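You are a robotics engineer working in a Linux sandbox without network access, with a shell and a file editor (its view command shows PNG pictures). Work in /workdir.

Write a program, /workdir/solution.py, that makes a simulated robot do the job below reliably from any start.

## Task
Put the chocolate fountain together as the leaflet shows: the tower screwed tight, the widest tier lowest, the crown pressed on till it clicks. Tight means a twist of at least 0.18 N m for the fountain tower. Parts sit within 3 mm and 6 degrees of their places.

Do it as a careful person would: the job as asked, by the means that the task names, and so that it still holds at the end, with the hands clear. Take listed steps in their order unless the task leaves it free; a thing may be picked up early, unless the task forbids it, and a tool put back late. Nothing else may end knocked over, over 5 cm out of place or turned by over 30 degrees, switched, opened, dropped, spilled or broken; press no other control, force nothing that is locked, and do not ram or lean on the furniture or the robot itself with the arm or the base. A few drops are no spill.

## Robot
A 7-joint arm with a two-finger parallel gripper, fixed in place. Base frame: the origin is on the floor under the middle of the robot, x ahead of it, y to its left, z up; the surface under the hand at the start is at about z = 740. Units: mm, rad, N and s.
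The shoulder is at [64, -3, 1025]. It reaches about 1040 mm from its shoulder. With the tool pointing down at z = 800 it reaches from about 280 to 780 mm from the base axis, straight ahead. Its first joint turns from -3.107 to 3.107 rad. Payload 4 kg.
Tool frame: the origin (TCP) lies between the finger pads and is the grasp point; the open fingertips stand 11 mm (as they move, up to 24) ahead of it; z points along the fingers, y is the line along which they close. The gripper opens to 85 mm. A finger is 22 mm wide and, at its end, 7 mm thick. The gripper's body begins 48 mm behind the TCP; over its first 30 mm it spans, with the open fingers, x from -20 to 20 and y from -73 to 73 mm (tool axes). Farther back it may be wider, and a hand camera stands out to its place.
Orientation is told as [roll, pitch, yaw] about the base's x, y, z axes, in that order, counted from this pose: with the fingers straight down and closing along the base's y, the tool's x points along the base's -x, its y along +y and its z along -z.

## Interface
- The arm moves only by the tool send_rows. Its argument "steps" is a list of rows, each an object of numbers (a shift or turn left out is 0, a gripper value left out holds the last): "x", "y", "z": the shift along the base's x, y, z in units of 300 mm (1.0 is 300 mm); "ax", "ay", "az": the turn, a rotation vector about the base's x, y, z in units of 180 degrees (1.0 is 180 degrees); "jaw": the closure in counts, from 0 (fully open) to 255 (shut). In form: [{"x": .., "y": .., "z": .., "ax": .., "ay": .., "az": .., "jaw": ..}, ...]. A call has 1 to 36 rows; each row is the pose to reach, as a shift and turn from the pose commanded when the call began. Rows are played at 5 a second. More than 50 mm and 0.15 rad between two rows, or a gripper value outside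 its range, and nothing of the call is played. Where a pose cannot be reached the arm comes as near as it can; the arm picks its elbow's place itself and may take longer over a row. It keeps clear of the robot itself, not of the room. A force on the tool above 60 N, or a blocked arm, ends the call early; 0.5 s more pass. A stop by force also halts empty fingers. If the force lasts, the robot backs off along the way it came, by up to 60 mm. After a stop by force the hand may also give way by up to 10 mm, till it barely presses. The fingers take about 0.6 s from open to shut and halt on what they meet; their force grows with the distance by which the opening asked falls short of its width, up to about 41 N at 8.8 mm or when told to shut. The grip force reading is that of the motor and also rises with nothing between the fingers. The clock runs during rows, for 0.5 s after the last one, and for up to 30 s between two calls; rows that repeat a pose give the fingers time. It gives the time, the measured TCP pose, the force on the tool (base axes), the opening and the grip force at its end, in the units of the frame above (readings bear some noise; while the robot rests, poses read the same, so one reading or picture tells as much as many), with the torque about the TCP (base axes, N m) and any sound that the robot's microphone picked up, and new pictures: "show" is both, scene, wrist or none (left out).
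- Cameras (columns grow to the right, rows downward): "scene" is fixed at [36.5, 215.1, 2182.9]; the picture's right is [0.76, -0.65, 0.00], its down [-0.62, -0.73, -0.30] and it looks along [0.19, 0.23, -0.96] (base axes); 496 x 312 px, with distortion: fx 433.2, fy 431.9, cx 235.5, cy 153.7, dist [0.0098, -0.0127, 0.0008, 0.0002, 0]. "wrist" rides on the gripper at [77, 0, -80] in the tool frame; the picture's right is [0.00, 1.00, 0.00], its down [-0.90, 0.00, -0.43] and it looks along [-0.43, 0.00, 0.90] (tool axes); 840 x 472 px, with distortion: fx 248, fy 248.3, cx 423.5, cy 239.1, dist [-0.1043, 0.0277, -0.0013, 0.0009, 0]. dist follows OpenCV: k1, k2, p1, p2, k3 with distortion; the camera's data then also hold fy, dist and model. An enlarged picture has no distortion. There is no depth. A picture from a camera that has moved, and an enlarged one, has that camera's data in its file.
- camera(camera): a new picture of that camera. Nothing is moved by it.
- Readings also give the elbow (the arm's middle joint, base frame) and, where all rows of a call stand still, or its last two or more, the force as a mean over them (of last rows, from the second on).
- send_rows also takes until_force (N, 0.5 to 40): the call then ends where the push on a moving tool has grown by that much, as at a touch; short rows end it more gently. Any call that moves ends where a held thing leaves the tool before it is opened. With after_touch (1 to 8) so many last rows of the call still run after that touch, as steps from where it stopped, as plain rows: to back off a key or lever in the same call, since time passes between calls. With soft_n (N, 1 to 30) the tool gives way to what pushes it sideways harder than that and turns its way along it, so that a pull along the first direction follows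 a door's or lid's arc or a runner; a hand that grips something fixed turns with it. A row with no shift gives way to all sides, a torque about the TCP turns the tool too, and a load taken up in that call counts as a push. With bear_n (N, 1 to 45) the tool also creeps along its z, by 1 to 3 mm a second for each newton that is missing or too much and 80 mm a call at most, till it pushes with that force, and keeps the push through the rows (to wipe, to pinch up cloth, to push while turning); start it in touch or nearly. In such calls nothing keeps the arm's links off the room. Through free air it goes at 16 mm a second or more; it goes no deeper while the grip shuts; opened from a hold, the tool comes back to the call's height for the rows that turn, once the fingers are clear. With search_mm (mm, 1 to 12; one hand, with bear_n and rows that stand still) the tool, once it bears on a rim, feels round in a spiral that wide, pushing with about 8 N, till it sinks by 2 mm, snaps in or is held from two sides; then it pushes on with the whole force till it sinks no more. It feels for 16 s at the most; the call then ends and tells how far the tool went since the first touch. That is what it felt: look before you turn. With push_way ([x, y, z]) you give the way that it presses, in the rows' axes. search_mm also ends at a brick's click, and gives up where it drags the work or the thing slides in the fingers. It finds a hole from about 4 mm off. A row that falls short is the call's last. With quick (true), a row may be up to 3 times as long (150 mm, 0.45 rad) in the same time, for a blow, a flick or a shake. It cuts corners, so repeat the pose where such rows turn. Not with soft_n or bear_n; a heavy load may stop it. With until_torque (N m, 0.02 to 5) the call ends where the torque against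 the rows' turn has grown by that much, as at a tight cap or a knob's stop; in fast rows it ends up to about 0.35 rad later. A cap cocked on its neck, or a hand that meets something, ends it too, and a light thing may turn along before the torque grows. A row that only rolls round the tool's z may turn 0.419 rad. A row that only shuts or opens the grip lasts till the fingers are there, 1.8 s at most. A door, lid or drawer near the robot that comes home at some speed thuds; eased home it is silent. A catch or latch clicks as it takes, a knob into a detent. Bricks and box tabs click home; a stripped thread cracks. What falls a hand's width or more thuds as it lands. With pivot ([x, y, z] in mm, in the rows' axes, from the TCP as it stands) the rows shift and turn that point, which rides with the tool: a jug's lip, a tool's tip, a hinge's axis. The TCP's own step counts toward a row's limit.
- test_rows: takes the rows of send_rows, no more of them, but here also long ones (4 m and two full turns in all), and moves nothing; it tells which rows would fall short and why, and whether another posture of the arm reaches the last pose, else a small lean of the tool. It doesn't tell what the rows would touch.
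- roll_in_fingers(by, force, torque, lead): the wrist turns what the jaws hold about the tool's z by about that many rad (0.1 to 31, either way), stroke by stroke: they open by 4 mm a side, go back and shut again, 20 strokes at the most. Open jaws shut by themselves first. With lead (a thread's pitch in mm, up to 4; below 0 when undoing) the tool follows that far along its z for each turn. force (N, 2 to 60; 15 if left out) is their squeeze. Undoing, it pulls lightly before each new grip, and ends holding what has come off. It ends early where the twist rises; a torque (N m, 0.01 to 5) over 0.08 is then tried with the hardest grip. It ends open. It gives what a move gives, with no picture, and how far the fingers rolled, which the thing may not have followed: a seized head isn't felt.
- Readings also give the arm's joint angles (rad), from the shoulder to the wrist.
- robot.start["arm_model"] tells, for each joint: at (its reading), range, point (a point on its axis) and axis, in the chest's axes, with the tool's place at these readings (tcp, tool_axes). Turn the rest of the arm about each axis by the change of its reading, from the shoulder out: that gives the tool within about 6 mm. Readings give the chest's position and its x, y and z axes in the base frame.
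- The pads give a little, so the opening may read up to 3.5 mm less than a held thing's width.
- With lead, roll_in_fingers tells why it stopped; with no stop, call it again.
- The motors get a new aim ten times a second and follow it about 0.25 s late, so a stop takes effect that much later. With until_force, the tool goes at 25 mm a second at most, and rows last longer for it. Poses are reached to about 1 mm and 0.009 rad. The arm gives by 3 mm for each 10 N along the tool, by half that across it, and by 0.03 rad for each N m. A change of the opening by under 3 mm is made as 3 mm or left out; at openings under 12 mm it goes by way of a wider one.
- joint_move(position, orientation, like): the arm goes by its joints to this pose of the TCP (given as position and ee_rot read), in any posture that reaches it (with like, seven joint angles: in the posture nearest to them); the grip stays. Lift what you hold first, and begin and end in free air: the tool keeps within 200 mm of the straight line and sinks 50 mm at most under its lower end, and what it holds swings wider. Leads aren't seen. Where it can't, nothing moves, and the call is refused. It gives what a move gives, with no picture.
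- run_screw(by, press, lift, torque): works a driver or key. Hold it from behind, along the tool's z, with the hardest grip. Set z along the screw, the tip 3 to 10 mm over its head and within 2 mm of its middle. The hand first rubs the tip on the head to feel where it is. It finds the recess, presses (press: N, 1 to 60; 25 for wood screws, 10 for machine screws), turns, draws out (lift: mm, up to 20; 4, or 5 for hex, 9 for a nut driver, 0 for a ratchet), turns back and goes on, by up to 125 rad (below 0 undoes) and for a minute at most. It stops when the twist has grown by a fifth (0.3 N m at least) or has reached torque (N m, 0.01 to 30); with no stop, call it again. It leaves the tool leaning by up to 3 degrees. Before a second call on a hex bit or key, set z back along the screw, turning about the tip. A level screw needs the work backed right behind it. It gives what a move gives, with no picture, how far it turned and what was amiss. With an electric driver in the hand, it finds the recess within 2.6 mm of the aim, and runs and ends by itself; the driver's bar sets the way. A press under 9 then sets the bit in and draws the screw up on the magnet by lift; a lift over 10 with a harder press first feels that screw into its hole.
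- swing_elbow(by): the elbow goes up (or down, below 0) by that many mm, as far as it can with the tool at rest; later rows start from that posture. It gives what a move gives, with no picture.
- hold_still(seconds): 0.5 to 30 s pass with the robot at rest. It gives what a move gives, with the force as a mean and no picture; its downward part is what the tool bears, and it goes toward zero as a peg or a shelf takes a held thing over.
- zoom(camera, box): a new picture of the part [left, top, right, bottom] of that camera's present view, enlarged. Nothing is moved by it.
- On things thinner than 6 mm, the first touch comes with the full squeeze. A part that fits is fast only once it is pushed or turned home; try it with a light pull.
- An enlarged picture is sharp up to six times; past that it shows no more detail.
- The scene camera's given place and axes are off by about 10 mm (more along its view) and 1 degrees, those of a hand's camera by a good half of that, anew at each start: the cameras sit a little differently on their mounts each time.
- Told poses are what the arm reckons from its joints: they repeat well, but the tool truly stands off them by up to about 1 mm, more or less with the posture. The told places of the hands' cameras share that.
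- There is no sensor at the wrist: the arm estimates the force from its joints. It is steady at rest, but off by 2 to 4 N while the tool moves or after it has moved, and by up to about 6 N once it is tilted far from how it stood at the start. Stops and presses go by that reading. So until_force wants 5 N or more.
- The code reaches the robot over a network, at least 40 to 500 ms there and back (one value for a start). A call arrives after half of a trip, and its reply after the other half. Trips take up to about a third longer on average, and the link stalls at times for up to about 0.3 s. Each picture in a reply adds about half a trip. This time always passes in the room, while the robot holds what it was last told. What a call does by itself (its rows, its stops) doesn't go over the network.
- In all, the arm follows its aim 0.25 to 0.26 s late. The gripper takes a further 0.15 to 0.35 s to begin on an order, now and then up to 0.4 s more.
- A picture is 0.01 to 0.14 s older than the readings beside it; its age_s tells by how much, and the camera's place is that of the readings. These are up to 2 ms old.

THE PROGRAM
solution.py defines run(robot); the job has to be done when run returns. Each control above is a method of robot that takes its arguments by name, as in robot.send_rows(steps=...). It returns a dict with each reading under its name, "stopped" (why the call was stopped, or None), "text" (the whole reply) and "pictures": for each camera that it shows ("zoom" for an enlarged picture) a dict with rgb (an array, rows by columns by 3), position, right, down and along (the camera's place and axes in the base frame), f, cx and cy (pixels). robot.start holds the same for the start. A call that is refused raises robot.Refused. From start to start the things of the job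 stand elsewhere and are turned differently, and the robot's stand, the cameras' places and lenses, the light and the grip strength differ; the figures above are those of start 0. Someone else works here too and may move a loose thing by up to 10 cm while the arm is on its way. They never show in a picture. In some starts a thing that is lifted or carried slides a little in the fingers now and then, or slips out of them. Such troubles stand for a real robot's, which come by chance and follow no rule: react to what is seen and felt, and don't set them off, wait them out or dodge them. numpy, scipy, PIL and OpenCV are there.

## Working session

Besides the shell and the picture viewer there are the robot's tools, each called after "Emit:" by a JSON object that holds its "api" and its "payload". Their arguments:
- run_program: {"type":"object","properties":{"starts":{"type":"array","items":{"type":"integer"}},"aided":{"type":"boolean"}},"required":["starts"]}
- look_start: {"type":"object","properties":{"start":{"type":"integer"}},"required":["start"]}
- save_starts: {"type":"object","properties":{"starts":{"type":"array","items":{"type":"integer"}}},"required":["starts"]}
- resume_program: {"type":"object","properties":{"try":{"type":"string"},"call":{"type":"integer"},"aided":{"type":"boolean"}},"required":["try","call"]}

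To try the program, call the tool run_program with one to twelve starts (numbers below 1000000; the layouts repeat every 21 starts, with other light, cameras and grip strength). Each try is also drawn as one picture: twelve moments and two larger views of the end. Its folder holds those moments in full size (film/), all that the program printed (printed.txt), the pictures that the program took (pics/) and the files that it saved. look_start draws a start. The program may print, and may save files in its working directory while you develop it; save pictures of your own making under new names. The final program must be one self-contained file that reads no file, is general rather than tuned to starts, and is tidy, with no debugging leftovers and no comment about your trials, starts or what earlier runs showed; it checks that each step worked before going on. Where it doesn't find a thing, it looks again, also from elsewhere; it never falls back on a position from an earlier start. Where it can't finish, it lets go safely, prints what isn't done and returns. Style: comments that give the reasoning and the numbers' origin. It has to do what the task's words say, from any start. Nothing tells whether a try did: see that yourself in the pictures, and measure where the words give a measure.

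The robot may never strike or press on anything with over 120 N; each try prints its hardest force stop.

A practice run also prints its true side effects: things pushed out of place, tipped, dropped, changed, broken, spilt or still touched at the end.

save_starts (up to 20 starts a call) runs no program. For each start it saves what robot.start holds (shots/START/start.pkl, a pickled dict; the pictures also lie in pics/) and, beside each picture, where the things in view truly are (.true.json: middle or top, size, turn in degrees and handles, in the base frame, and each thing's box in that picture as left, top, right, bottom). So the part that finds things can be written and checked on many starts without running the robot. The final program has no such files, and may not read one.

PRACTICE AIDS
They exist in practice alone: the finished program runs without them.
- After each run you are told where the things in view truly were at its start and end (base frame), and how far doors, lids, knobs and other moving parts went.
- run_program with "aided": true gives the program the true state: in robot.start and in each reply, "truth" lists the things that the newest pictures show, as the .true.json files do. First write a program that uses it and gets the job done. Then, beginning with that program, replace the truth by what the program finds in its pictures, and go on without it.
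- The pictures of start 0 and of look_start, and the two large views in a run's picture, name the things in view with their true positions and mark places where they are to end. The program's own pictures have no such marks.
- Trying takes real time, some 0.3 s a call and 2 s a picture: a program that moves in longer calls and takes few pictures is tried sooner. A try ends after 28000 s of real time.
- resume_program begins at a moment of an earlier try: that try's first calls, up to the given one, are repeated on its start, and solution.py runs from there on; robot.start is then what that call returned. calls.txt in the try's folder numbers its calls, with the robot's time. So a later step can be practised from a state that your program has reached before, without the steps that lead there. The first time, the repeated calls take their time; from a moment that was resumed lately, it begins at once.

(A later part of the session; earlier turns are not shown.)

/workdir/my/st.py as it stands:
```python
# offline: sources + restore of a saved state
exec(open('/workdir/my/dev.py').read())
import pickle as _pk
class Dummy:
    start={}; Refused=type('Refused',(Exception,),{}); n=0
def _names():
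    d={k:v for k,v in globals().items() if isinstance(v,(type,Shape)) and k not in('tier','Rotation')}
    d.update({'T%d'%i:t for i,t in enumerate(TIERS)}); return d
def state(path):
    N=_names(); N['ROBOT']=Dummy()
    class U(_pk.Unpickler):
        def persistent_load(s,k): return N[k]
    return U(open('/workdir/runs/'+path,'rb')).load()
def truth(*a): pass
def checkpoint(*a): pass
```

```bash
cd /workdir && cat src/30_finding.py; ls runs | tail -15
```

```text
# ------------------------------------------------------------ finding the board and the parts

class Slab(namedtuple('Slab', 'middle yaw half')):
    """The board, or the table's front part: u runs along it, v across and away from the robot."""

    @property
    def axes(self):
        return np.array([heading(self.yaw), heading(self.yaw + np.pi / 2), UP])

    def point(self, u, v, z=BOARD_Z):
        return np.stack(np.broadcast_arrays(u, v, z), -1) @ self.axes + self.middle * [1, 1, 0]

    def local(self, points):
        return (points - self.middle * [1, 1, 0]) @ self.axes.T

    def beyond(self, points):
        """How far the points are outside its ends and its sides."""
        return np.abs(self.local(points)[..., :2]) - self.half


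class Bench(namedtuple('Bench', 'table board leaflet')):
    """What stays put.  The leaflet is given by its lower edge, from which it leans back."""

    def fixtures(self):
        return [Body(shape, self.board.point(*place), UP) for shape, place in FIXTURES.items()]

    def floor(self, points):
        return np.where(self.board.beyond(points).max(-1) < 0, BOARD_Z, TABLE_Z)

    def to_floor(self, points):
        """Signed distance to the board or the table under it."""
        out = np.concatenate([self.board.beyond(points), points[..., 2:] - BOARD_Z], -1)
        box = np.linalg.norm(np.maximum(out, 0), axis=-1) + np.minimum(out.max(-1), 0)
        return np.minimum(box, points[..., 2] - TABLE_Z)

    def to_leaflet(self, points):
        """It leans back by some 35 degrees; 25 leaves room for error."""
        u, v, z = np.moveaxis(self.leaflet.local(points), -1, 0)
        return np.maximum(np.abs(u) - self.leaflet.half[0], 0.42 * (z - TABLE_Z) - 0.91 * v)

    def rest(self, shape, middle, axis):
        """The body with its middle over that place, let down till it touches."""
        body = Body(shape, middle - axis * shape.height / 2, axis)
        skin = body.skin()
        return body._replace(foot=body.foot + UP * (self.floor(skin) - skin[:, 2]).max())


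def rise_across(views, points, measure):
    """For rows of points on the table: how a measure of the colour rises from row to row, as the
    mean along the row.  Steps are clipped, so that a few things lying across count for little."""
    total = count = 0
    for view in views:
        seen = cv2.remap(view.log, view.pixel(points).astype(np.float32), None, cv2.INTER_LINEAR,
                         borderValue=(np.nan,) * 3) @ measure
        rise = np.clip(np.pad(seen[4:] - seen[:-4], ((2, 2), (0, 0))), -0.12, 0.12)
        total, count = total + np.nansum(rise, 1), count + np.isfinite(rise).sum(1)
    return total / np.maximum(count, points.shape[1] / 2)


def find_table(views, near, yaws, reach):
    """The table's front edge and its two ends: there warm wood meets grey floor or wall.  Gives
    how clear they are, and the table's front part (as deep as parts may lie)."""
    shifts, warmth, best = np.arange(-reach, reach, reach / 60)[:, None], np.array([1, 0, -1]), (-1, None)
    for yaw in yaws:
        frame = Slab(near, yaw, None)
        front = rise_across(views, frame.point(np.arange(-400, 400, 6), shifts - TABLE_HALF[1], TABLE_Z), warmth)
        v = shifts[front.argmax(), 0]
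        along = v + np.arange(10, 400, 6) - TABLE_HALF[1]
        ends = [rise_across(views, frame.point(side * (TABLE_HALF[0] - shifts), along, TABLE_Z), warmth)
                for side in (-1, 1)]
        left, right = [shifts[end.argmax(), 0] for end in ends]
        merit = (2 * front.max() + ends[0].max() + ends[1].max()) / 4
        if merit > best[0]:
            best = merit, Slab(frame.point((left - right) / 2, v), yaw, TABLE_HALF - [(left + right) / 2, 0])
    return best


def find_board(views, table):
    """The board lies about midway along the table's front, nearly square to it; it casts a thin shadow."""
    shifts, light, best = np.arange(-35, 35, 1.0)[:, None], np.ones(3) / 3, (-1, None)
    start = table.point(0, BOARD_HALF[1] + 30 - table.half[1])
    for yaw in table.yaw + np.radians(np.arange(-4, 4.1, 0.25)):
        frame, place, merit = Slab(start, yaw, BOARD_HALF), [], 0
        for k, rows in enumerate((lambda a, b: frame.point(a, b), lambda a, b: frame.point(b, a))):
            along, clear = np.arange(5 - BOARD_HALF[1 - k], BOARD_HALF[1 - k], 3), 0
            for side in (-1, 1):
                points = rows(shifts + side * BOARD_HALF[k], along)
                inside = table.beyond(points)[..., k].max(1) < -8
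                clear = clear + np.where(inside, -side * rise_across(views, points, light), -1)
            place.append(shifts[clear.argmax(), 0])
            merit += clear.max() * BOARD_HALF[1 - k]
        if merit > best[0]:
            best = merit, Slab(frame.point(*place), yaw, BOARD_HALF)
    return best[1]


def colour_maps(view, board):
    """How red, blue, grey or dark each pixel is beside the board, which cancels the colour cast."""
    grid = board.point(*np.meshgrid(np.arange(-390, 400, 15), np.arange(-160, 170, 15))).reshape(-1, 3)
    x, y = view.pixel(grid[view.shows(grid)]).astype(int).T
    d = view.log - np.median(view.log[y, x] if len(x) > 50 else view.log.reshape(-1, 3), 0)
    red, blue, light = d[..., 0] - d[..., 1], d[..., 2] - d[..., :2].mean(2), d.mean(2)
    around = cv2.resize(cv2.medianBlur(np.clip(128 + 60 * light[::8, ::8], 0, 255).astype(np.uint8), 19),
                        light.shape[::-1]) / 60 - 128 / 60
    red, blue, grey, dark = np.clip(np.float32([red / 0.12 - 1, blue / 0.15 - 4, blue / 0.12 - 0.4,
                                                (around - light) / 0.35 - 0.4]), 0, 1)
    return dict(red=red, blue=blue, grey=grey * (1 - blue), dark=dark * (1 - red))


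def find_leaflet(views, table, board):
    """The leaflet's lower edge: the front of a grey patch behind the board that is wider than any part."""
    step = 4
    u, v = np.meshgrid(np.arange(15 - table.half[0], table.half[0] - 15, step), np.arange(-130, 330, step), indexing='ij')
    points = table.point(u, v + 100, TABLE_Z)
    seen = np.array([cv2.remap(colour_maps(view, board)['grey'], view.pixel(points).astype(np.float32), None,
                               cv2.INTER_LINEAR, borderValue=np.nan) for view in views])
    grey = np.nansum(seen, 0) > 0.5 * np.isfinite(seen).sum(0) - 0.01          # unseen counts as grey
    grey &= board.local(points)[..., 1] > BOARD_HALF[1]
    grey = cv2.morphologyEx(cv2.morphologyEx(grey.astype(np.uint8), cv2.MORPH_CLOSE, np.ones((3, 3))), cv2.MORPH_OPEN,
                            cv2.getStructuringElement(cv2.MORPH_ELLIPSE, (15, 15)))
    front = points[np.arange(len(u)), np.where(grey.any(1), grey.argmax(1), -1)]
    best = None, None
    for i, j in itertools.combinations(range(0, len(front), 6), 2):
        edge = Slab(front[i], np.arctan2(*(front[j] - front[i])[1::-1]), None)
        off = edge.local(front)[:, 1]
        on = (np.abs(off) < 5) & (table.local(front)[:, 1] < table.half[1])
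        merit = on.sum() - 3 * (off < -10).sum()
        if on.any() and (best[0] is None or merit > best[0]):
            low, high = edge.local(front[on])[[0, -1], 0]
            best = merit, Slab(edge.point((low + high) / 2, 0), edge.yaw, np.array([(high - low) / 2 + 25, 0]))
    return best[1] or Slab(table.point(0, table.half[1]), table.yaw, table.half)


def repeats(body, bodies):
    """How many of the bodies are that shape at that place."""
    return sum(other.shape is body.shape and np.linalg.norm(other.middle - body.middle) < 12 for other in bodies)


class Search:
    """Looks for parts in a set of views.  Colour proposes places, edges decide; what has been
    found is painted out, so that it isn't taken for something else."""

    def __init__(self, views, bench, known=(), misses=()):
        self.views, self.bench, self.board, self.known, self.misses = views, bench, bench.board, [], misses
        self.colours = [colour_maps(view, bench.board) for view in views]
        for view, maps in zip(views, self.colours):
            # Floor, wall and leaflet are grey or dark as well.
            below = view.on_level(np.moveaxis(np.indices(view.rgb.shape[:2])[::-1], 0, -1), TABLE_Z)
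            off = np.abs(bench.table.local(below)[..., :2] - [0, 200]) > bench.table.half + [-3, 197]
            for name in ('grey', 'dark'):
                maps[name][off.any(-1) | (bench.to_leaflet(below) < 5)] = np.nan
        for body in known:
            self.paint_out(body)

    def paint_out(self, body):
        self.known.append(body)
        for view, maps in zip(self.views, self.colours):
            hull = cv2.convexHull(np.clip(view.pixel(body.skin()), -2000, 2000).astype(np.int32))
            for colour in maps.values():
                cv2.fillConvexPoly(colour, hull, np.nan)

    def share(self, colour, points):
        """For sets of points: the mean of that colour over those that show."""
        total = count = 0
        for view, maps in zip(self.views, self.colours):
            value = cv2.remap(maps[colour], view.pixel(points).astype(np.float32), None,
                              cv2.INTER_NEAREST, borderValue=np.nan)
            total, count = total + np.nansum(value, 1), count + np.isfinite(value).sum(1)
        return total / np.maximum(count, 0.6 * points.shape[1])

    def seeds(self, shape, axes, number):
        """The places and axes where the part's colour fills its outline best, and not its surroundings."""
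        u, v = np.meshgrid(np.arange(-460, 461, 7.0), np.arange(-215, 331, 7.0))
        places, merits = self.board.point(u, v).reshape(-1, 3), []
        places[:, 2] = self.bench.floor(places)
        for axis in axes:
            body = Body(shape, -axis * shape.height / 2, axis)
            lift, colour = -UP * body.lowest(), shape.colour
            skin, out = body.skin(), heading(np.arange(16) * np.pi / 8)
            inside = skin[np.linspace(0, len(skin) - 1, 24).astype(int)]
            around = skin[(skin @ out.T).argmax(0)] + 9 * out
            if shape is TOWER and abs(axis[2]) > 0.9:
                # Upright steel mirrors the board; only the bore stands out.
                colour, inside, around = 'dark', UP * shape.height / 2 + 7 * out, UP * shape.height / 2 + 22 * out
            elif shape.height > 100 and abs(axis[2]) < 0.9:
                # Lying steel mirrors the board too, save along its middle line.
                inside = np.outer(np.linspace(-0.45, 0.45, 16) * shape.height, axis)
                around = np.vstack([inside[::2] + side * (shape.radius + 8) * np.cross(UP, axis) for side in (1, -1)])
            merit = self.share(colour, places[:, None] + lift + inside[::4])
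            some = merit > 0.3
            merit[some] = (self.share(colour, places[some, None] + lift + inside)
                           - 0.7 * self.share(colour, places[some, None] + lift + around)) if some.any() else 0
            merits.append(merit * some)
        merits = np.array(merits)
        for _ in range(number):
            k, i = np.unravel_index(merits.argmax(), merits.shape)
            if merits[k, i] < 0.25:
                return
            merits[:, np.linalg.norm(places - places[i], axis=1) < 0.7 * shape.radius + 6] = 0
            yield places[i], axes[k]

    def variants(self, shape, place, axis):
        """The ways in which the part may rest there; over the board's edge it leans outward."""
        if abs(axis[2]) < 0.9:
            axes = [sign * turn(UP * a) @ (axis * (1 - UP)) + UP * pitch for sign in (1, -1) for a in (-0.07, 0, 0.07)
                    for pitch in (-0.1, -0.03, 0.04)]
            if shape.height < 2 * shape.radius:
                axes = [turn(UP * a) @ axis for a in np.arange(12) * np.pi / 6]
            return [self.bench.rest(shape, place, unit(a)) for a in axes]
        bodies = [self.bench.rest(shape, place, axis)]
        if shape is RING:
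            bodies.append(bodies[0]._replace(foot=bodies[0].foot + 8 * UP))        # on its stand
        outward = self.board.axes[:2] * np.sign(self.board.local(place)[:2, None])
        outward = list(outward[self.board.beyond(place) > -20])
        for out in outward + [unit(a + b) for a, b in itertools.combinations(outward, 2)]:
            bodies += [self.bench.rest(shape, place, turn_onto(UP, unit(UP + s * out)) @ axis)
                       for s in (0.15, 0.3, 0.45, 0.65) if s < 16 / shape.radius]
        return bodies

    def recall(self, bodies):
        """Those of the bodies that are still seen at their places, or whose places don't show."""
        kept = []
        for body in bodies:
            others = self.known + [other for other in bodies if other is not body]
            seen = fit(body, self.views, others, slack=(2, 2, 1), lean=0.03)
            if seen.shown < 0.5 or seen.merit > 0.35:
                kept.append(body if seen.shown < 0.5 else seen.body)
        for body in kept:
            self.paint_out(body)
        return kept

    def fits_near(self, bodies, reach):
        """Slides each body in the views that show most of it, and fits the two that match best."""
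        tries = []
        for body in bodies:
            slid = [slide(body, view, reach, self.known) for view in self.views
                    if len(view.edges_of(body, self.known)[0]) > 0.5 * len(body.outline(view.eye)[0])]
            tries += sorted(slid, key=lambda t: -t[0])[:1]
        return [fit(body, self.views, self.known, slack=(10, 10, 3), lean=0.1)
                for _, body in sorted(tries, key=lambda t: -t[0])[:2]]

    def find(self, shape, axes, number=1, least=0.45):
        """The best fits of that shape, so many at most, and none with less than the least merit."""
        fits = []
        for place, axis in self.seeds(shape, axes, 5 + 2 * number):
            fits += self.fits_near(self.variants(shape, place, axis), 10 + shape.size / 10)
        if shape.height > 100 and fits:
            # A lying tube matches anywhere along its line and either way round; its ends have to decide.
            body = max(fits, key=lambda f: f.match).body
            for sign in (1, -1) if abs(body.axis[2]) < 0.9 else ():
                fits += self.fits_near([other for other in self.variants(shape, body.middle, body.axis)
                                        if sign * other.axis @ body.axis > 0], 70)
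            fits.append(best_fit(max(fits, key=self.merit).body, self.views, self.known, (5, 5, 3), 0.04, tries=8))
        found = []
        for seen in sorted(fits, key=lambda f: -self.merit(f)):
            if len(found) < number and seen.merit > least and self.is_free(seen.body):
                found.append(seen)
                self.paint_out(seen.body)
        return found

    def merit(self, seen):
        """What was not there on a closer look yields to other finds, but isn't ruled out."""
        return seen.merit if not repeats(seen.body, self.misses) else 0.3 * seen.merit

    def is_free(self, body):
        """Whether the body rests on the board or the table and runs through nothing known."""
        skin = body.skin()
        return -5 < self.bench.to_floor(skin).min() < 12 and all(
            np.linalg.norm(body.middle - other.middle) > 0.7 * (body.shape.radius + other.shape.radius)
            and np.mean(other.distance(skin) < -0.7) < 0.04 for other in self.known)


LYING = list(heading(np.arange(24) * np.pi / 24))
# How else than upright a part may come to rest after a fall; the tower may be laid out so, too.
FALLEN = {SLEEVE: LYING[::6], AUGER: LYING, TOWER: LYING}
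025_start9
026_start0
027_start0
028_start11
028_start12
028_start13
028_start14
028_start15
028_start16
028_start17
028_start18
028_start19
028_start2
028_start7
028_start8
```

```bash
cd /workdir && head -30 runs/028_start13/log.txt; echo ------; head -20 runs/028_start14/log.txt; echo -----; grep -n -B3 -A3 REFUSED runs/028_start11/log.txt runs/028_start12/log.txt | cut -c1-400; cat my/t15.py my/plan_test.py
```

```text
== checkpoint 0 bowl t=0 real 0
table 0.11 [346.36 444.   752.  ] -45.21 [456.5 270. ] motor [(array([324.27, 399.53, 752.  ]), array([0., 0., 1.]))]
calibrated 1.26 [3.87 0.78 0.06] [ 0.77 -1.05 -0.11] [313.99 392.5  752.  ]
  SWING [ 1.25 -0.    0.    1.92  0.1   0.47 -0.13] [ 0.74  0.02 -0.51  1.91  0.11  0.47 -0.14] None
Setback: the arm fell short on its way (None).
  TRUTH fountain motor [314.0, 392.0, 806.0] [752.0, 860.0] tilt 0 yaw 46.0
  TRUTH fountain bowl [126.0, 632.0, 773.0] [752.0, 794.0] tilt 0 yaw -43.0
  TRUTH sealing ring [276.0, 565.0, 763.0] [760.0, 766.0] tilt 0 yaw -43.0
  TRUTH spiral auger [542.0, 307.0, 853.0] [752.0, 954.0] tilt 0 yaw -43.0
  TRUTH widest tier [102.0, 439.0, 770.0] [752.0, 788.0] tilt 0 yaw -43.0
  TRUTH spacer sleeve [516.0, 260.0, 763.0] [752.0, 774.0] tilt 0 yaw 136.0
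  TRUTH wide tier [287.0, 204.0, 769.0] [752.0, 786.0] tilt 0 yaw -126.0
  TRUTH spacer sleeve [501.0, 29.0, 763.0] [752.0, 774.0] tilt 0 yaw -149.0
  TRUTH narrow tier [-66.0, 523.0, 768.0] [752.0, 784.0] tilt 0 yaw 52.0
  TRUTH spacer sleeve [437.0, 302.0, 763.0] [752.0, 774.0] tilt 0 yaw -26.0
  TRUTH narrowest tier [434.0, 92.0, 767.0] [752.0, 782.0] tilt 0 yaw -43.0
  TRUTH fountain tower [625.0, 253.0, 769.0] [740.0, 797.0] tilt 90 yaw 132.0
  TRUTH fountain crown [593.0, 109.0, 763.0] [729.0, 796.0] tilt 32 yaw -92.0
  TRUTH fountain board [292.0, 385.0, 766.0] [740.0, 792.0] tilt 0 yaw -43.0
  TRUTH fountain leaflet [364.0, 787.0, 873.0] [740.0, 1005.0] tilt 0 yaw -46.0
== checkpoint 34 bowl t=63 real 33
  SWING [ 1.25 -0.    0.    1.92  0.1   0.47 -0.13] [ 0.73  0.02 -0.51  1.91  0.11  0.47 -0.14] None
Setback: the arm fell short on its way (None).
  TRUTH fountain motor [314.0, 392.0, 806.0] [752.0, 860.0] tilt 0 yaw 46.0
  TRUTH fountain bowl [126.0, 632.0, 773.0] [752.0, 794.0] tilt 0 yaw -43.0
  TRUTH sealing ring [276.0, 565.0, 763.0] [760.0, 766.0] tilt 0 yaw -43.0
  TRUTH spiral auger [542.0, 307.0, 853.0] [752.0, 954.0] tilt 0 yaw -43.0
  TRUTH widest tier [102.0, 439.0, 770.0] [752.0, 788.0] tilt 0 yaw -43.0
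  TRUTH spacer sleeve [516.0, 260.0, 763.0] [752.0, 774.0] tilt 0 yaw 136.0
  TRUTH wide tier [287.0, 204.0, 769.0] [752.0, 786.0] tilt 0 yaw -126.0
------
== checkpoint 0 bowl t=0 real 0
Setback: the place is out of reach.
  TRUTH fountain motor [183.0, 463.0, 806.0] [752.0, 860.0] tilt 0 yaw -45.0
  TRUTH fountain bowl [38.0, 728.0, 773.0] [752.0, 794.0] tilt 0 yaw -45.0
  TRUTH sealing ring [187.0, 658.0, 763.0] [760.0, 766.0] tilt 0 yaw -45.0
  TRUTH spiral auger [445.0, 393.0, 853.0] [752.0, 954.0] tilt 0 yaw -45.0
  TRUTH widest tier [9.0, 536.0, 770.0] [752.0, 788.0] tilt 0 yaw -45.0
  TRUTH spacer sleeve [272.0, 563.0, 763.0] [752.0, 774.0] tilt 0 yaw 106.0
  TRUTH wide tier [251.0, 283.0, 769.0] [752.0, 786.0] tilt 0 yaw -45.0
  TRUTH spacer sleeve [144.0, 332.0, 763.0] [752.0, 774.0] tilt 0 yaw -153.0
  TRUTH narrow tier [-189.0, 657.0, 764.0] [736.0, 792.0] tilt 11 yaw -143.0
  TRUTH spacer sleeve [392.0, 120.0, 763.0] [752.0, 774.0] tilt 0 yaw -84.0
  TRUTH narrowest tier [332.0, 181.0, 767.0] [752.0, 782.0] tilt 0 yaw -45.0
  TRUTH fountain tower [481.0, 203.0, 770.0] [740.0, 800.0] tilt 86 yaw -107.0
  TRUTH fountain crown [376.0, 409.0, 766.0] [752.0, 780.0] tilt 0 yaw -52.0
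  TRUTH fountain board [197.0, 477.0, 766.0] [740.0, 792.0] tilt 0 yaw -45.0
== checkpoint 2 bowl t=2 real 2
Setback: the place is out of reach.
  TRUTH fountain motor [183.0, 463.0, 806.0] [752.0, 860.0] tilt 0 yaw -45.0
  TRUTH fountain bowl [38.0, 728.0, 773.0] [752.0, 794.0] tilt 0 yaw -45.0
-----
runs/028_start11/log.txt-222-  TRUTH spacer sleeve [543.0, 23.0, 763.0] [752.0, 774.0] tilt 0 yaw -103.0
runs/028_start11/log.txt-223-== checkpoint 250 wide tier t=511 real 475
runs/028_start11/log.txt-224-grip wide tier True 3.63 tilt 60.0 [-30.77   0.    28.38] open 62.4
runs/028_start11/log.txt:225:REFUSED [ 1.24  0.32 -0.53  1.53 -2.04 -1.78  1.15] [ 0.94  0.42 -0.42  1.66 -1.25 -1.64  0.88] it found no way there; nothing moved
runs/028_start11/log.txt-226-Setback: the arm refused a move: it found no way there; nothing moved.
runs/028_start11/log.txt-227-  TRUTH fountain motor [346.0, 365.0, 806.0] [752.0, 860.0] tilt 0 yaw -45.0
runs/028_start11/log.txt-228-  TRUTH fountain bowl [346.0, 366.0, 858.0] [837.0, 879.0] tilt 0 yaw -62.0
--
runs/028_start12/log.txt-222-  TRUTH spacer sleeve [701.0, 266.0, 763.0] [752.0, 774.0] tilt 0 yaw 122.0
runs/028_start12/log.txt-223-== checkpoint 247 wide tier t=536 real 489
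runs/028_start12/log.txt-224-grip wide tier True 3.17 tilt 60.0 [-30.77   0.    28.38] open 62.4
runs/028_start12/log.txt:225:REFUSED [ 1.3   0.36 -0.53  1.61 -1.94 -1.82  1.05] [ 0.99  0.45 -0.42  1.72 -1.18 -1.68  0.81] it found no way there; nothing moved
runs/028_start12/log.txt-226-Setback: the arm refused a move: it found no way there; nothing moved.
runs/028_start12/log.txt-227-  TRUTH fountain motor [347.0, 371.0, 806.0] [752.0, 860.0] tilt 0 yaw -45.0
runs/028_start12/log.txt-228-  TRUTH fountain bowl [347.0, 371.0, 858.0] [837.0, 879.0] tilt 0 yaw -36.0
exec(open('/workdir/my/st.py').read())
def tele(arm,q):
    arm.q=np.array(q); (arm.p,),(arm.R,),_=arm.forward(arm.q)
job=state('028_start16/state_096.pkl'); pl,arm=job.planner,job.arm
step=job.steps[0]; seat,rise=job.seat(step); body=[b for b in pl.loose if b.shape is TOWER][0]
cost,(grip,op,plan)=pl.choose_grip(body,list(round_grips(TOWER,step.tilts)),[(seat,rise)])
V,B,O=load_dbg('runs/028_start16/dbg/020_held.pkl'); p,R=V[0].tool; grip=grip._replace(held=B[0].seen_from(p,R))
q,c,_=arm.postures(p[None],R[None]); tele(arm,q[np.abs(q[:,0]-plan.q).sum(1).argmin(),0]); arm.gap=32.9
pl.loose=[b for b in pl.loose if b is not body]
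place=pl.plan_place(seat,rise,grip,arm.q,3); r=pl.route(place,grip.held); print(arm.q,r,np.abs(np.diff([arm.q]+list(r),axis=0)).sum(0))
print('end',place.p,load_dbg('runs/028_start16/dbg/021_held.pkl')[0][0].tool[0])
def clear(p,R):
    balls=hand_balls(arm.gap); h=(pl.hand_room(placed(balls[:,:3],p,R))-balls[:,3]); t=pl.hand_room(placed(grip.held.skin(10),p,R))
    return h.min(-1),t.min(-1)
q0=arm.q
for qe in r:
    for end in np.linspace(q0,qe,int(np.abs(qe-q0).max()/0.8)+2)[1:]:
        P,RR,_=arm.forward(np.linspace(q0,end,11)); print('leg',P[0],P[-1])
        print('  joint',*clear(P,RR))
        s=np.linspace(0,1,11)[:,None]; P2=P[0]+s*(P[-1]-P[0]); R2=turn(s*Rotation.from_matrix(RR[-1]@RR[0].T).as_rotvec())@RR[0]
        print('  cart ',*clear(P2,R2),'dev',np.linalg.norm(P-P2,axis=1).max())
        q0=end
# offline: plans all picks and places for a saved survey, with the arm teleported
exec(open('/workdir/my/st.py').read())
def tele(arm,q):
    arm.q=np.array(q); (arm.p,),(arm.R,),_=arm.forward(arm.q)
def dry(job,tag):
    pl,arm=job.planner,job.arm; pl.perched=[]; out=[]; t0=time.time()
    for step in list(job.steps):
        sh=step.shape; seat,rise=job.seat(step); bodies=[b for b in pl.loose if b.shape is sh]
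        grips=list(wall_grips() if sh is BOWL else round_grips(sh,step.tilts))
        if not bodies: out.append(sh.name+' NONE'); pl.built.append(seat); continue
        cost,choice,body=min([(*pl.choose_grip(b,grips,[(seat,rise)]),b) for b in bodies],key=lambda c:c[0])
        s='%s %.1f'%(sh.name.replace(' tier','').split()[-1],cost)
        try:
            if choice is None:
                cost,choice,body=min([(*pl.choose_grip(b,list(round_grips(sh,ANY_TILT)),job.free_spots(sh,b)),b) for b in bodies],key=lambda c:c[0])
                s+=' VIA %.1f'%cost
                pl.loose=[b for b in pl.loose if b is not body]
            else:
                grip,op,plan=choice; arm.gap=op; n=len(pl.route(plan)); 
                q,c,_=arm.postures((plan.p-STAND_OFF*way_in(plan.R)+UP*(60 if sh.height>100 else 35))[None],plan.R[None]); tele(arm,q[np.abs(q[:,0]-plan.q).sum(1).argmin(),0])
                pl.loose=[b for b in pl.loose if b is not body]; arm.gap=grip.width
                place=pl.plan_place(seat,rise,grip,arm.q,3); r=pl.route(place,grip.held)
                s+=' r%d/%d %.1f'%(n,len(r),np.abs(np.diff([arm.q]+list(r),axis=0)).sum())
                q,c,_=arm.postures((place.p-rise*UP+5*UP-45*place.R[:,2])[None],place.R[None]); tele(arm,q[np.abs(q[:,0]-place.q).sum(1).argmin(),0])
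        except NoWay as e: s+=' NOWAY'; pl.loose=[b for b in pl.loose if b is not body]
        pl.built.append(seat if sh is not TOWER else seat._replace(foot=seat.foot-THREAD*UP)); out.append(s)
    print(tag,'%.0fs'%(time.time()-t0),', '.join(out),flush=True)
for a in sys.argv[1:]:
    f=sorted(glob.glob('/workdir/runs/%s/state_*.pkl'%a))[1]; dry(state(f[14:]),a)
```

```bash
cd /workdir && grep -h "SWING\|REFUSED" runs/02[5-8]*/log.txt | sort | uniq -c | sort -rn | cut -c1-200 | head -40; sed -n 1,40p runs/028_start13/calls.txt | cut -c1-260
```

```text
      1 REFUSED [ 1.3   0.36 -0.53  1.61 -1.94 -1.82  1.05] [ 0.99  0.45 -0.42  1.72 -1.18 -1.68  0.81] it found no way there; nothing moved
      1 REFUSED [ 1.24  0.32 -0.53  1.53 -2.04 -1.78  1.15] [ 0.94  0.42 -0.42  1.66 -1.25 -1.64  0.88] it found no way there; nothing moved
      1   SWING [ 1.25 -0.    0.    1.92  0.1   0.47 -0.13] [ 0.74  0.02 -0.51  1.91  0.11  0.47 -0.14] None
      1   SWING [ 1.25 -0.    0.    1.92  0.1   0.47 -0.13] [ 0.73  0.02 -0.52  1.91  0.13  0.47 -0.16] None
      1   SWING [ 1.25 -0.    0.    1.92  0.1   0.47 -0.13] [ 0.73  0.02 -0.51  1.91  0.11  0.47 -0.14] None
      1   SWING [ 1.25 -0.    0.    1.92  0.1   0.47 -0.13] [ 0.72  0.02 -0.53  1.91  0.12  0.47 -0.15] None
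      1   SWING [ 1.25 -0.    0.    1.92  0.1   0.47 -0.13] [ 0.72  0.01 -0.52  1.91  0.11  0.47 -0.14] None
      1   SWING [ 1.25 -0.    0.    1.92  0.1   0.47 -0.13] [ 0.71  0.02 -0.54  1.91  0.13  0.47 -0.16] None
      1   SWING [ 1.25 -0.    0.    1.92  0.1   0.47 -0.13] [ 0.71  0.02 -0.54  1.9   0.12  0.48 -0.15] None
      1   SWING [ 1.25 -0.    0.    1.92  0.1   0.47 -0.13] [ 0.71  0.02 -0.53  1.91  0.1   0.47 -0.13] None
      1   SWING [ 1.03  0.03  0.    1.89 -0.23  0.49  0.32] [ 0.73  0.04 -0.31  1.89 -0.21  0.48  0.3 ] None
      1   SWING [ 0.94  0.27 -0.27  1.75  0.67  1.37 -1.02] [ 1.16  0.4  -0.39  1.78  1.05  1.48 -1.67] the held thing left the tool; the commanded pose is now the measured one
1 1.2 s send_rows
2 4.0 s joint_move
3 6.8 s joint_move
4 9.6 s joint_move
5 9.8 s zoom
6 11.5 s joint_move
7 11.6 s zoom
8 14.7 s joint_move
9 17.7 s joint_move
10 20.7 s joint_move
11 20.8 s zoom
12 22.2 s joint_move
13 25.1 s joint_move
14 27.6 s joint_move
15 30.3 s joint_move
16 33.0 s joint_move
17 33.1 s zoom
18 34.5 s joint_move
19 36.3 s joint_move
20 36.4 s zoom
21 39.5 s joint_move
22 42.6 s joint_move
23 45.6 s joint_move
24 45.7 s zoom
25 47.3 s send_rows
26 50.2 s joint_move
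27 53.1 s joint_move
28 56.1 s joint_move
29 56.2 s zoom
30 58.7 s joint_move
31 58.8 s zoom
32 60.6 s joint_move
33 63.0 s joint_move
34 63.1 s camera
35 63.9 s send_rows
36 65.9 s joint_move
37 67.9 s joint_move
38 68.0 s zoom
39 70.5 s joint_move
40 70.6 s zoom
```

```bash
cd /workdir && grep -v TRUTH runs/028_start15/log.txt | head -90 | cut -c1-220
```

```text
== checkpoint 0 bowl t=0 real 0
table 0.11 [404.46 511.77 752.  ] -45.09 [464. 270.] motor [(array([347.8 , 452.46, 752.  ]), array([0., 0., 1.]))]
calibrated 0.52 [-3.02  0.19  6.83] [ 0.26  0.25 -0.45] [341.53 441.53 752.  ]
stack 0.78 0.87 [-0.11  0.   -0.53]
  found bowl foot [198.3 708.8 749.3] tilt 0.3 az -75 0.84
  found sealing ring foot [346.2 635.8 760.2] tilt 0.4 az -170 0.87
  found crown foot [553.9  92.2 750.8] tilt 0.6 az -43 0.82
  found widest tier foot [167.2 515.6 751.6] tilt 0.0 az -18 0.84
  found wide tier foot [468.6 327.  752. ] tilt 0.6 az -122 0.83
  found narrow tier foot [ -0.5 609.  751.3] tilt 0.9 az -97 0.81
  found narrowest tier foot [430.7 174.9 752.5] tilt 0.7 az -120 0.82
  found auger foot [601.7 368.7 752.8] tilt 0.1 az -85 0.84
  found tower foot [712.2 165.5 769.8] tilt 90.3 az 103 0.86
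  found spacer sleeve foot [639.2 422.8 746.6] tilt 23.2 az 49 0.74
  found spacer sleeve foot [709.2 361.8 744. ] tilt 18.5 az 47 0.7
  found spacer sleeve foot [581.8 475.2 749. ] tilt 29.0 az 46 0.68
missing []
    [dbg 001 survey]
== checkpoint 36 bowl t=75 real 123
grip bowl True 1.64 tilt 0.0 [  0.   -54.03  86.07] open 22.0
  seen bowl foot [198.2 708.1 751.9] tilt 0.7 az -37 moved [ 0.05 -0.76  2.56] 0.74 0.88 0.92
    [dbg 002 take]
  seen bowl foot [198.2 708.2 752.1] tilt 0.7 az -38 moved [0.05 0.07 0.24] 0.75 0.91 0.92
    [dbg 003 take]
  gap 4.1 23.9 [-0.5, 0.1, 2.2]
  held [-2.34  0.11 -1.89] [ 0.68  0.53 -0.34] y -64.29 -0.53 0.78 0.88
    [dbg 004 held]
  route 1 [0.52 0.4  0.02 0.45 0.06 0.26 0.26]
  held [0.03 0.16 0.01] [-0.13  0.01 -0.  ] y -64.17 -0.53 0.72 0.85
    [dbg 005 held]
  vantage 40.54 -120.58 0.0 54
  route 1 [0.29 0.1  0.01 0.33 0.16 0.28 0.42]
  vantage -70.05 -70.38 0.0 54
  guide [ 0.51 -0.16  0.3 ] 0.78 0.85
    [dbg 006 guide]
  route 1 [0.14 0.32 0.06 0.21 0.12 0.2  0.21]
  held [-0.03  0.05  0.13] [-0.03  0.04 -0.03] y -64.12 -0.53 0.74 0.84
    [dbg 007 held]
  touch stopped in row 14: the force on the tool [0.27 0.43 5.86] [0.4, -2.0, -0.3] [-0.24, -0.33, 0.01]
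  down stopped in row 14: the force o [ 0.27  0.43 -0.14]
  held [-0.32 -0.53 -0.26] [ 0.39 -0.25  0.15] y -64.54 -0.53 0.78 0.94
    [dbg 008 held]
  part off [-0.32  1.25  0.27] tilt 0.6
  on stack [-0.45  1.28  0.02] 0.66 0.78 0.93 0.68
    [dbg 009 check]
== checkpoint 66 sealing ring t=145 real 176
grip sealing ring True 0.85 tilt 15.0 [-2.71  0.   20.18] open 66
  seen sealing ring foot [346.6 635.8 759.8] tilt 0.2 az 147 moved [ 0.47 -0.02 -0.46] 0.97 0.96 0.99
    [dbg 010 take]
  seen sealing ring foot [346.7 635.6 759.9] tilt 0.1 az 123 moved [ 0.09 -0.16  0.11] 0.96 0.96 1.0
    [dbg 011 take]
  gap 48.0 26.2 [-0.9, -0.6, -0.6]
  held [-0.19  0.52 -1.33] [-1.63 -0.38 -0.43] y -0.08 -0.03 0.88 0.81
    [dbg 012 held]
  route 1 [0.17 0.5  0.03 0.64 0.09 0.69 0.11]
  held [ 0.06 -0.02 -0.14] [-0.41  0.16 -0.12] y -0.13 -0.04 0.97 0.96
    [dbg 013 held]
  vantage 19.73 -34.94 0.0 54
  vantage -20.53 -35.31 0.0 54
  guide [-0.42 -0.12 -0.12] 0.87 0.87
    [dbg 014 guide]
  held [-0.    0.    0.01] [-0.11 -0.04 -0.03] y -0.13 -0.04 0.95 0.95
    [dbg 015 held]
  touch stopped in row 10: the force on the tool [ 0.43 -0.16 11.61] [-0.9, -1.2, 1.8] [-0.02, -0.33, 0.17]
  touch stopped in row 4: the force on the tool  [ 0.13 -0.06 11.51] [-0.7, -0.8, 1.0] [0.01, -0.27, 0.14]
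  down stopped in row 4: the force on [ 0.13 -0.06  5.51]
  held [-0.15  0.    0.21] [-0.1  -0.24 -0.02] y -0.14 -0.04 0.97 1.0
    [dbg 016 held]
  part off [0.05 0.34 4.61] tilt 0.47
  on stack [ 0.56 -0.06  0.39] 0.11 0.97 0.97 0.73
    [dbg 017 check]
== checkpoint 96 tower t=191 real 212
grip tower True 2.49 tilt 90.0 [-100.      0.     11.91] open 52
  seen tower foot [708.6 164.1 768. ] tilt 89.6 az 103 moved [-3.87 -1.45 -0.6 ] 0.94 0.91 1.0
    [dbg 018 take]
  seen tower foot [708.6 164.2 767.9] tilt 89.6 az 103 moved [-0.05  0.03 -0.  ] 0.93 0.88 1.0
    [dbg 019 take]
  gap 32.8 26.7 [-0.3, 0.3, -0.9]
  held [ 0.03  0.75 -1.37] [ 0.   -0.15 -0.06] y -0.21 0.0 0.81 0.69
    [dbg 020 held]
  route 1 [0.02 0.77 0.04 1.08 1.52 0.38 1.29]
  wider 0.39 0.52
  held [ 1.88  0.76 35.22] [-0.   20.2  -0.46] y -0.23 -0.01 0.52 0.62
    [dbg 021 held]
  wider 0.57 0.55
  held [-0.74  0.1  -0.75] [-0.01 -0.29 -0.01] y -0.15 -0.01 0.57 0.67
    [dbg 022 held]
  vantage 40.43 -0.04 0.0 54
  vantage -20.18 0.26 0.0 54
  guide [ 0.13  0.92 -0.03] 0.26 0.26
```

```bash
cd /workdir && for s in 17 18 19 7; do echo "=== $s"; grep -v "TRUTH\|dbg" runs/028_start$s/log.txt | awk '/checkpoint.*auger/{f=1} /checkpoint.*widest/{f=0} f' | cut -c1-170 | head -48; done
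```

```text
=== 17
== checkpoint 187 auger t=438 real 389
grip auger True 1.46 tilt 30.0 [-98.51   0.   183.71] open 32
  seen auger foot [525.7 449.4 751.6] tilt 0.2 az -151 moved [ 1.36  0.15 -0.91] 0.92 0.89 0.95
  seen auger foot [525.9 449.4 750.8] tilt 0.3 az -152 moved [ 0.06 -0.09 -0.79] 0.91 0.92 0.94
  gap 14.0 37.2 [-0.1, 0.2, 3.2]
  held [ 1.76  0.11 -1.69] [-0.09  0.09 -0.05] y 1.24 -0.01 0.87 0.74
  route 1 [0.16 0.53 0.   0.56 0.49 0.93 0.99]
  held [-0.66 -1.24 -1.32] [ 0.32 -0.37  0.19] y 0.66 0.0 0.88 0.74
  vantage 20.53 -34.7 0.0 54
  vantage -19.57 -34.75 0.0 54
  guide [ 0.03 -0.53  1.24] 0.83 0.68
  held [ 0.55 -0.11 -1.21] [ 0.06 -0.13  0.04] y 0.68 0.0 0.86 0.71
  touch stopped in row 13: the force on the tool [-0.81  0.07  8.81] [1.2, 0.4, 3.6] [-0.19, -0.28, 0.0]
  down stopped in row 13: the force o [-0.81  0.07  2.81]
  held [-2.21 -2.37 -9.36] [ 0.87 -2.62  0.5 ] y 0.08 0.02 0.86 0.64
  part off [-1.78 -7.    9.61] tilt 2.82
  held [4.29 2.06 4.69] [-0.6   2.09 -0.34] y 0.92 0.01 0.86 0.7
  touch stopped in row 9: the force on the tool  [ 1.3   0.05 13.97] [-0.2, 0.3, 4.2] [-0.08, -0.11, 0.05]
  touch stopped in row 5: the force on the tool  [ 0.4   0.05 14.27] [0.6, 0.5, 4.2] [-0.26, -0.18, -0.22]
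  down stopped in row 5: the force on [0.4  0.05 8.27]
  search None [0.3  0.25 7.87]
  touch stopped in row 5: the force on the tool  [-0.4   0.6  13.87] [0.0, 0.4, 3.6] [-0.11, -0.24, -0.12]
  touch stopped in row 5: the force on the tool  [-0.5  -0.3  13.67] [0.4, 1.3, 3.8] [-0.12, -0.08, -0.02]
  down stopped in row 5: the force on [-0.5  -0.3   7.67]
  held [-1.38  2.11 -2.9 ] [-0.42 -1.14 -0.26] y 2.17 -0.0 0.79 0.72
  part off [ 2.43 -0.42  9.03] tilt 0.82
  held [ 0.93 -2.19  0.05] [0.52 0.43 0.32] y 1.05 0.01 0.83 0.69
  touch stopped in row 7: the force on the tool  [-0.13  0.12 15.89] [0.9, 0.5, 3.3] [0.0, -0.13, 0.15]
  touch stopped in row 5: the force on the tool  [-0.13  0.12 15.89] [1.0, 0.8, 3.6] [-0.06, -0.03, 0.06]
  down stopped in row 5: the force on [-0.13  0.12  9.89]
  search None [-0.93  0.82  9.59]
  touch stopped in row 5: the force on the tool  [-0.3   0.3  15.69] [0.9, 0.5, 3.7] [-0.05, -0.09, -0.07]
  touch stopped in row 5: the force on the tool  [-0.2  -0.1  15.69] [0.9, 0.4, 3.4] [-0.08, -0.07, -0.11]
  down stopped in row 5: the force on [-0.2  -0.1   9.69]
  held [ 0.31 -0.02 -2.04] [0.01 0.1  0.01] y 1.06 0.01 0.77 0.67
  part off [ 0.28  0.8  11.07] tilt 0.46
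Setback: the auger does not go down to its seat.
== checkpoint 243 auger t=586 real 500
  route 1 [0.11 0.33 0.2  0.69 0.41 0.48 1.  ]
stack 0.59 0.79 [ 0.08 -0.09 -0.6 ]
== checkpoint 255 auger t=605 real 511
  held [-4.69 -0.21  4.86] [-0.16 -0.43 -0.1 ] y 0.51 0.01 0.89 0.76
Setback: the place is out of reach.
== checkpoint 257 auger t=605 real 513
  route 1 [0.44 0.73 1.19 0.78 0.89 0.55 1.14]
  route 1 [0.54 0.57 0.7  0.61 0.9  0.66 1.13]
stack 0.6 0.8 [ 0.03 -0.25 -0.36]
  held [-1.69  0.14  2.72] [-0.14  0.14 -0.08] y 0.37 0.0 0.94 0.88
=== 18
== checkpoint 147 auger t=379 real 343
grip auger True 1.41 tilt 30.0 [-98.51   0.   183.71] open 32
  seen auger foot [534.9 452.  752. ] tilt 0.3 az -134 moved [ 0.69  0.33 -0.98] 0.9 0.84 1.0
  seen auger foot [534.7 451.8 751.5] tilt 0.3 az -132 moved [-0.25 -0.2  -0.52] 0.89 0.84 1.0
  gap 13.9 40.0 [-1.3, 0.9, -0.5]
  held [-1.07  0.01 -0.05] [-0.09 -0.12 -0.05] y -0.56 -0.0 0.91 0.78
  route 1 [0.26 0.58 0.01 0.6  0.41 0.89 0.94]
  held [-0.05 -0.1   0.05] [0.04 0.03 0.02] y -0.58 -0.0 0.9 0.79
  vantage 20.24 -35.06 0.0 54
  vantage -20.5 -35.45 0.0 54
  guide [-0.12  0.04  0.86] 0.81 0.63
  held [-0.07 -0.09  0.16] [0.03 0.02 0.02] y -0.61 -0.0 0.9 0.8
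  down NO TOUCH [-0.41 -0.64 -0.98]
  held [-1.48  3.86 -9.36] [-1.21 -2.3  -0.7 ] y 0.78 -0.03 0.82 0.65
  part off [ 4.72 -5.48  5.84] tilt 2.74
  held [ 4.86 -4.18  4.79] [1.06 1.96 0.61] y -1.25 -0.0 0.85 0.66
  touch stopped in row 11: the force on the tool [-0.25 -0.   10.72] [0.2, 0.6, 0.4] [0.03, -0.03, 0.29]
  touch stopped in row 6: the force on the tool  [ 0.25  0.3  10.72] [-0.1, 1.0, 0.0] [0.18, -0.01, 0.31]
  down stopped in row 6: the force on [0.25 0.3  4.72]
  search None [-1.35 -1.1   3.92]
  touch stopped in row 6: the force on the tool  [ 0.2  -0.1  10.02] [0.3, 1.4, 0.7] [0.16, -0.04, 0.49]
  touch stopped in row 6: the force on the tool  [-0.4   0.2  10.12] [0.0, 2.2, 0.3] [0.09, -0.15, 0.34]
  down stopped in row 6: the force on [-0.4   0.2   4.12]
  held [-5.03  0.45 -8.12] [ 0.09 -2.6   0.06] y -0.61 -0.0 0.9 0.7
  part off [ 1.6  -6.73  8.21] tilt 1.99
  held [ 1.49 -0.81 -0.75] [0.16 0.14 0.1 ] y -1.08 0.0 0.81 0.54
  touch stopped in row 7: the force on the tool  [ 0.16 -0.99 25.9 ] [-1.0, 1.3, -0.3] [0.13, -0.11, 0.28]
  touch stopped in row 8: the force on the tool  [-0.54  0.41 16.1 ] [-0.7, 0.4, 0.2] [0.2, -0.27, 0.17]
  touch stopped in row 5: the force on the tool  [-0.24  0.21 16.1 ] [-1.1, 0.6, 0.3] [0.24, -0.41, 0.17]
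  down stopped in row 5: the force on [-0.24  0.21 10.1 ]
  search None [-0.84  0.91  9.7 ]
  touch stopped in row 5: the force on the tool  [ 0.   0.6 15.9] [0.1, 1.2, 1.1] [0.12, -0.25, 0.29]
  touch stopped in row 6: the force on the tool  [-0.5  0.1 15.9] [0.4, 1.7, 0.6] [0.12, -0.1, 0.32]
  down stopped in row 6: the force on [-0.5  0.1  9.9]
  held [ 0.61  0.04 -2.54] [-0.09  0.4  -0.06] y -1.22 -0.0 0.86 0.7
  part off [-0.29  1.85 11.85] tilt 0.88
Setback: the auger does not go down to its seat.
== checkpoint 203 auger t=544 real 465
  route 1 [0.04 0.33 0.26 0.73 0.31 0.65 0.77]
  route 1 [0.42 0.53 0.56 0.57 0.97 0.64 1.25]
stack 0.57 0.74 [1.36 0.84 0.1 ]
== checkpoint 215 auger t=566 real 477
  held [-1.99  0.44 -1.22] [-0.03 -0.94 -0.02] y -0.83 -0.0 0.84 0.53
Setback: the place is out of reach.
== checkpoint 217 auger t=566 real 480
  route 1 [0.41 0.53 0.56 0.57 0.96 0.64 1.25]
stack 0.56 0.73 [0.01 0.05 0.03]
  held [-0.28  0.94 -0.13] [-0.23 -0.08 -0.15] y -0.38 -0.01 0.83 0.51
=== 19
== checkpoint 155 auger t=380 real 373
grip auger True 1.42 tilt 30.0 [-98.51   0.   183.71] open 32
  seen auger foot [522.4 389.3 751.7] tilt 0.1 az 176 moved [ 0.71 -0.26 -0.6 ] 0.94 0.88 0.94
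  seen auger foot [522.5 389.3 751.2] tilt 0.1 az -168 moved [ 0.07 -0.02 -0.45] 0.94 0.9 0.94
  gap 14.1 27.3 [-0.6, -0.8, 1.5]
  held [ 0.27  0.54 -1.57] [-0.05 -0.33 -0.03] y -0.07 0.0 0.91 0.76
  route 1 [0.37 0.54 0.03 0.83 0.19 0.84 0.38]
  held [ 0.07  0.08 -0.24] [-0.02 -0.01 -0.01] y -0.03 0.0 0.91 0.77
  vantage 20.28 -35.01 0.0 54
  vantage -20.1 -35.01 0.0 54
  guide [ 0.14 -0.03  1.22] 0.78 0.65
  held [ 0.11  0.04 -0.24] [-0.01 -0.03 -0.  ] y -0.01 0.0 0.9 0.74
  touch stopped in row 14: the force on the tool [ 0.13 -0.29  6.96] [-1.2, 1.0, 1.7] [-0.04, -0.2, 0.11]
  down stopped in row 14: the force o [ 0.13 -0.29  0.96]
  held [-2.82 -1.42 -3.66] [ 0.35 -1.37  0.2 ] y -0.72 0.01 0.77 0.73
  part off [-2.36 -4.62  2.56] tilt 1.61
  held [2.27 1.46 4.03] [-0.36  1.32 -0.21] y 0.0 0.0 0.93 0.82
  touch stopped in row 14: the force on the tool [0.2  0.42 6.57] [0.1, -0.7, 1.1] [0.28, -0.17, 0.15]
  down stopped in row 14: the force o [0.2  0.42 0.57]
  held [ 6.84  2.82 -0.61] [-0.62 -0.26 -0.36] y 1.56 -0.01 0.81 0.59
  part off [2.53 6.18 4.03] tilt 0.44
  held [-6.87 -2.78 -1.32] [ 0.62 -0.11  0.37] y 0.05 0.0 0.9 0.73
  touch stopped in row 13: the force on the tool [ 0.01 -0.28  8.26] [-0.5, -0.6, 1.5] [0.13, -0.26, 0.09]
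  down stopped in row 13: the force o [ 0.01 -0.28  2.26]
  held [-2.73  1.51 -5.23] [-0.4  -1.66 -0.24] y 0.74 -0.01 0.86 0.86
  part off [-0.67 -4.63  4.55] tilt 1.63
Setback: the auger does not go down to its seat.
== checkpoint 201 auger t=485 real 445
  route 1 [0.21 0.34 0.1  0.76 0.14 0.3  0.31]
  route 1 [0.23 0.9  1.14 0.47 1.19 0.83 1.46]
stack 0.52 0.84 [-0.06 -0.06 -0.3 ]
== checkpoint 214 auger t=506 real 461
  held [-4.19  1.48 -1.85] [-0.27 -1.36 -0.16] y 1.67 -0.01 0.83 0.68
Setback: the place is out of reach.
== checkpoint 216 auger t=506 real 464
  route 1 [0.37 0.9  1.27 0.47 1.2  0.83 1.47]
stack 0.52 0.84 [-0.02  0.09 -0.3 ]
  wider 0.55 0.95
  held [-8.28 -2.03  5.34] [ 0.38 -0.83  0.27] y 0.46 -0.0 0.95 0.95
  route 1 [0.18 0.58 1.07 0.09 0.24 0.35 0.23]
  held [ 0.2  -0.2  -0.21] [0.05 0.02 0.04] y 0.36 -0.0 0.99 0.96
  touch stopped in row 14: the force on the tool [-0.38  0.44  4.85] [1.9, -0.6, 0.9] [0.14, 0.07, -0.05]
  down stopped in row 14: the force o [-0.38  0.44 -1.15]
== checkpoint 238 auger t=551 real 491
grip auger True 1.27 tilt 45.0 [-139.69    0.    152.77] open 32
  seen auger foot [521.  389.7 751.8] tilt 0.3 az 64 moved [ 0.6  -0.63 -0.22] 0.91 0.79 1.0
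  seen auger foot [521.  389.8 751.1] tilt 0.3 az 59 moved [ 0.02  0.04 -0.67] 0.91 0.85 1.0
  gap 13.7 27.6 [1.2, -0.7, 1.9]
=== 7
== checkpoint 218 auger t=478 real 445
grip auger True 1.4 tilt -30.0 [ 98.51   0.   183.71] open 32
  seen auger foot [482.2 350.9 753.6] tilt 0.1 az 39 moved [ 0.77 -0.57 -0.84] 0.69 0.61 0.91
  seen auger foot [482.4 350.9 753.6] tilt 0.3 az 94 moved [-0.    0.45 -0.06] 0.68 0.54 0.91
  gap 14.0 36.6 [0.0, 1.1, 0.9]
  held [-0.7   0.38 -0.98] [ 0.04  0.59 -0.03] y 0.94 -0.0 0.79 0.79
  route 1 [0.45 0.37 0.   0.79 0.06 0.87 0.63]
  held [ 0.29 -0.1  -2.83] [-0.07  1.18  0.04] y 0.69 -0.01 0.7 0.44
  vantage 40.01 0.36 0.0 54
  route 1 [0.06 0.19 0.1  0.26 0.08 0.4  0.07]
  vantage -40.55 -0.57 0.0 54
  guide [-0.43 -1.58  1.02] 0.84 0.6
  held [-0.6   0.02 -0.29] [ 0.02 -0.47 -0.01] y 0.76 -0.01 0.7 0.47
  touch stopped in row 10: the force on the tool [-0.4   1.08 11.42] [-1.9, 4.3, 1.7] [-0.19, -0.11, 0.12]
  touch stopped in row 4: the force on the tool  [-0.4   0.98 11.42] [-1.6, 4.3, 1.6] [-0.23, -0.03, 0.11]
  down stopped in row 4: the force on [-0.4   0.98  5.42]
  wider 0.56 0.68
  held [12.9  -1.42 -3.36] [ 0.64  7.57 -0.44] y 0.71 0.01 0.68 0.68
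  part off [ 7.29 -9.51  1.18] tilt 7.6
  held [-8.99  0.44  7.04] [-0.38 -6.39  0.24] y 0.37 0.0 0.69 0.45
  touch stopped in row 14: the force on the tool [-0.54  1.29  6.48] [-0.1, 4.2, 2.1] [-0.32, 0.28, 0.17]
  down stopped in row 14: the force o [-0.54  1.29  0.48]
  wider 0.53 0.63
  held [ 15.16   1.28 -10.3 ] [-0.24 10.02  0.16] y 1.12 -0.0 0.63 0.63
  part off [  7.77 -14.81   0.71] tilt 9.95
  held [-11.51  -2.1    5.71] [ 0.27 -6.84 -0.21] y -0.38 0.0 0.62 0.43
  touch stopped in row 10: the force on the tool [ 0.63 -0.24 17.55] [0.6, -0.9, 1.8] [-0.16, 0.02, 0.03]
  touch stopped in row 4: the force on the tool  [-0.07  0.16 17.55] [0.9, -1.1, 2.1] [-0.19, 0.01, 0.03]
  down stopped in row 4: the force on [ -0.07   0.16 181.05]
  search None [  4.13   0.56 180.05]
  touch stopped in row 4: the force on the tool  [ 0.3  0.  37.9] [0.8, -0.2, 0.1] [-0.21, 0.22, 0.09]
  touch stopped in row 3: the force on the tool  [ 0.5  0.4 38. ] [0.4, -0.3, 1.0] [-0.34, 0.1, 0.14]
  down stopped in row 3: the force on [  0.5    0.4  180.05]
  held [-4.68  1.73  0.79] [-0.27 -2.28  0.19] y 0.77 -0.0 0.64 0.5
  part off [ -0.41   2.86 181.52] tilt 2.46
Setback: the auger does not go down to its seat.
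== checkpoint 268 auger t=587 real 542
  route 1 [0.58 0.22 0.09 0.51 0.69 0.73 1.95]
  route 1 [0.34 0.53 1.21 0.23 1.14 0.59 1.54]
stack 0.57 0.77 [ 1.48  0.44 -0.03]
== checkpoint 282 auger t=610 real 555
  held [-0.48 -0.16  2.56] [ 0.1  -1.39 -0.06] y 0.82 -0.0 0.79 0.77
  route 2 [0.59 0.4  1.17 0.59 1.35 0.54 3.16]
  held [-1.04 -0.09  0.59] [-0.04 -1.01  0.03] y 0.63 -0.0 0.71 0.52
  vantage 40.02 0.05 0.0 54
  route 1 [0.12 0.19 0.04 0.25 0.08 0.39 0.07]
  vantage -40.15 -0.26 0.0 54
  guide [-1.23 -0.71  1.  ] 0.84 0.45
```

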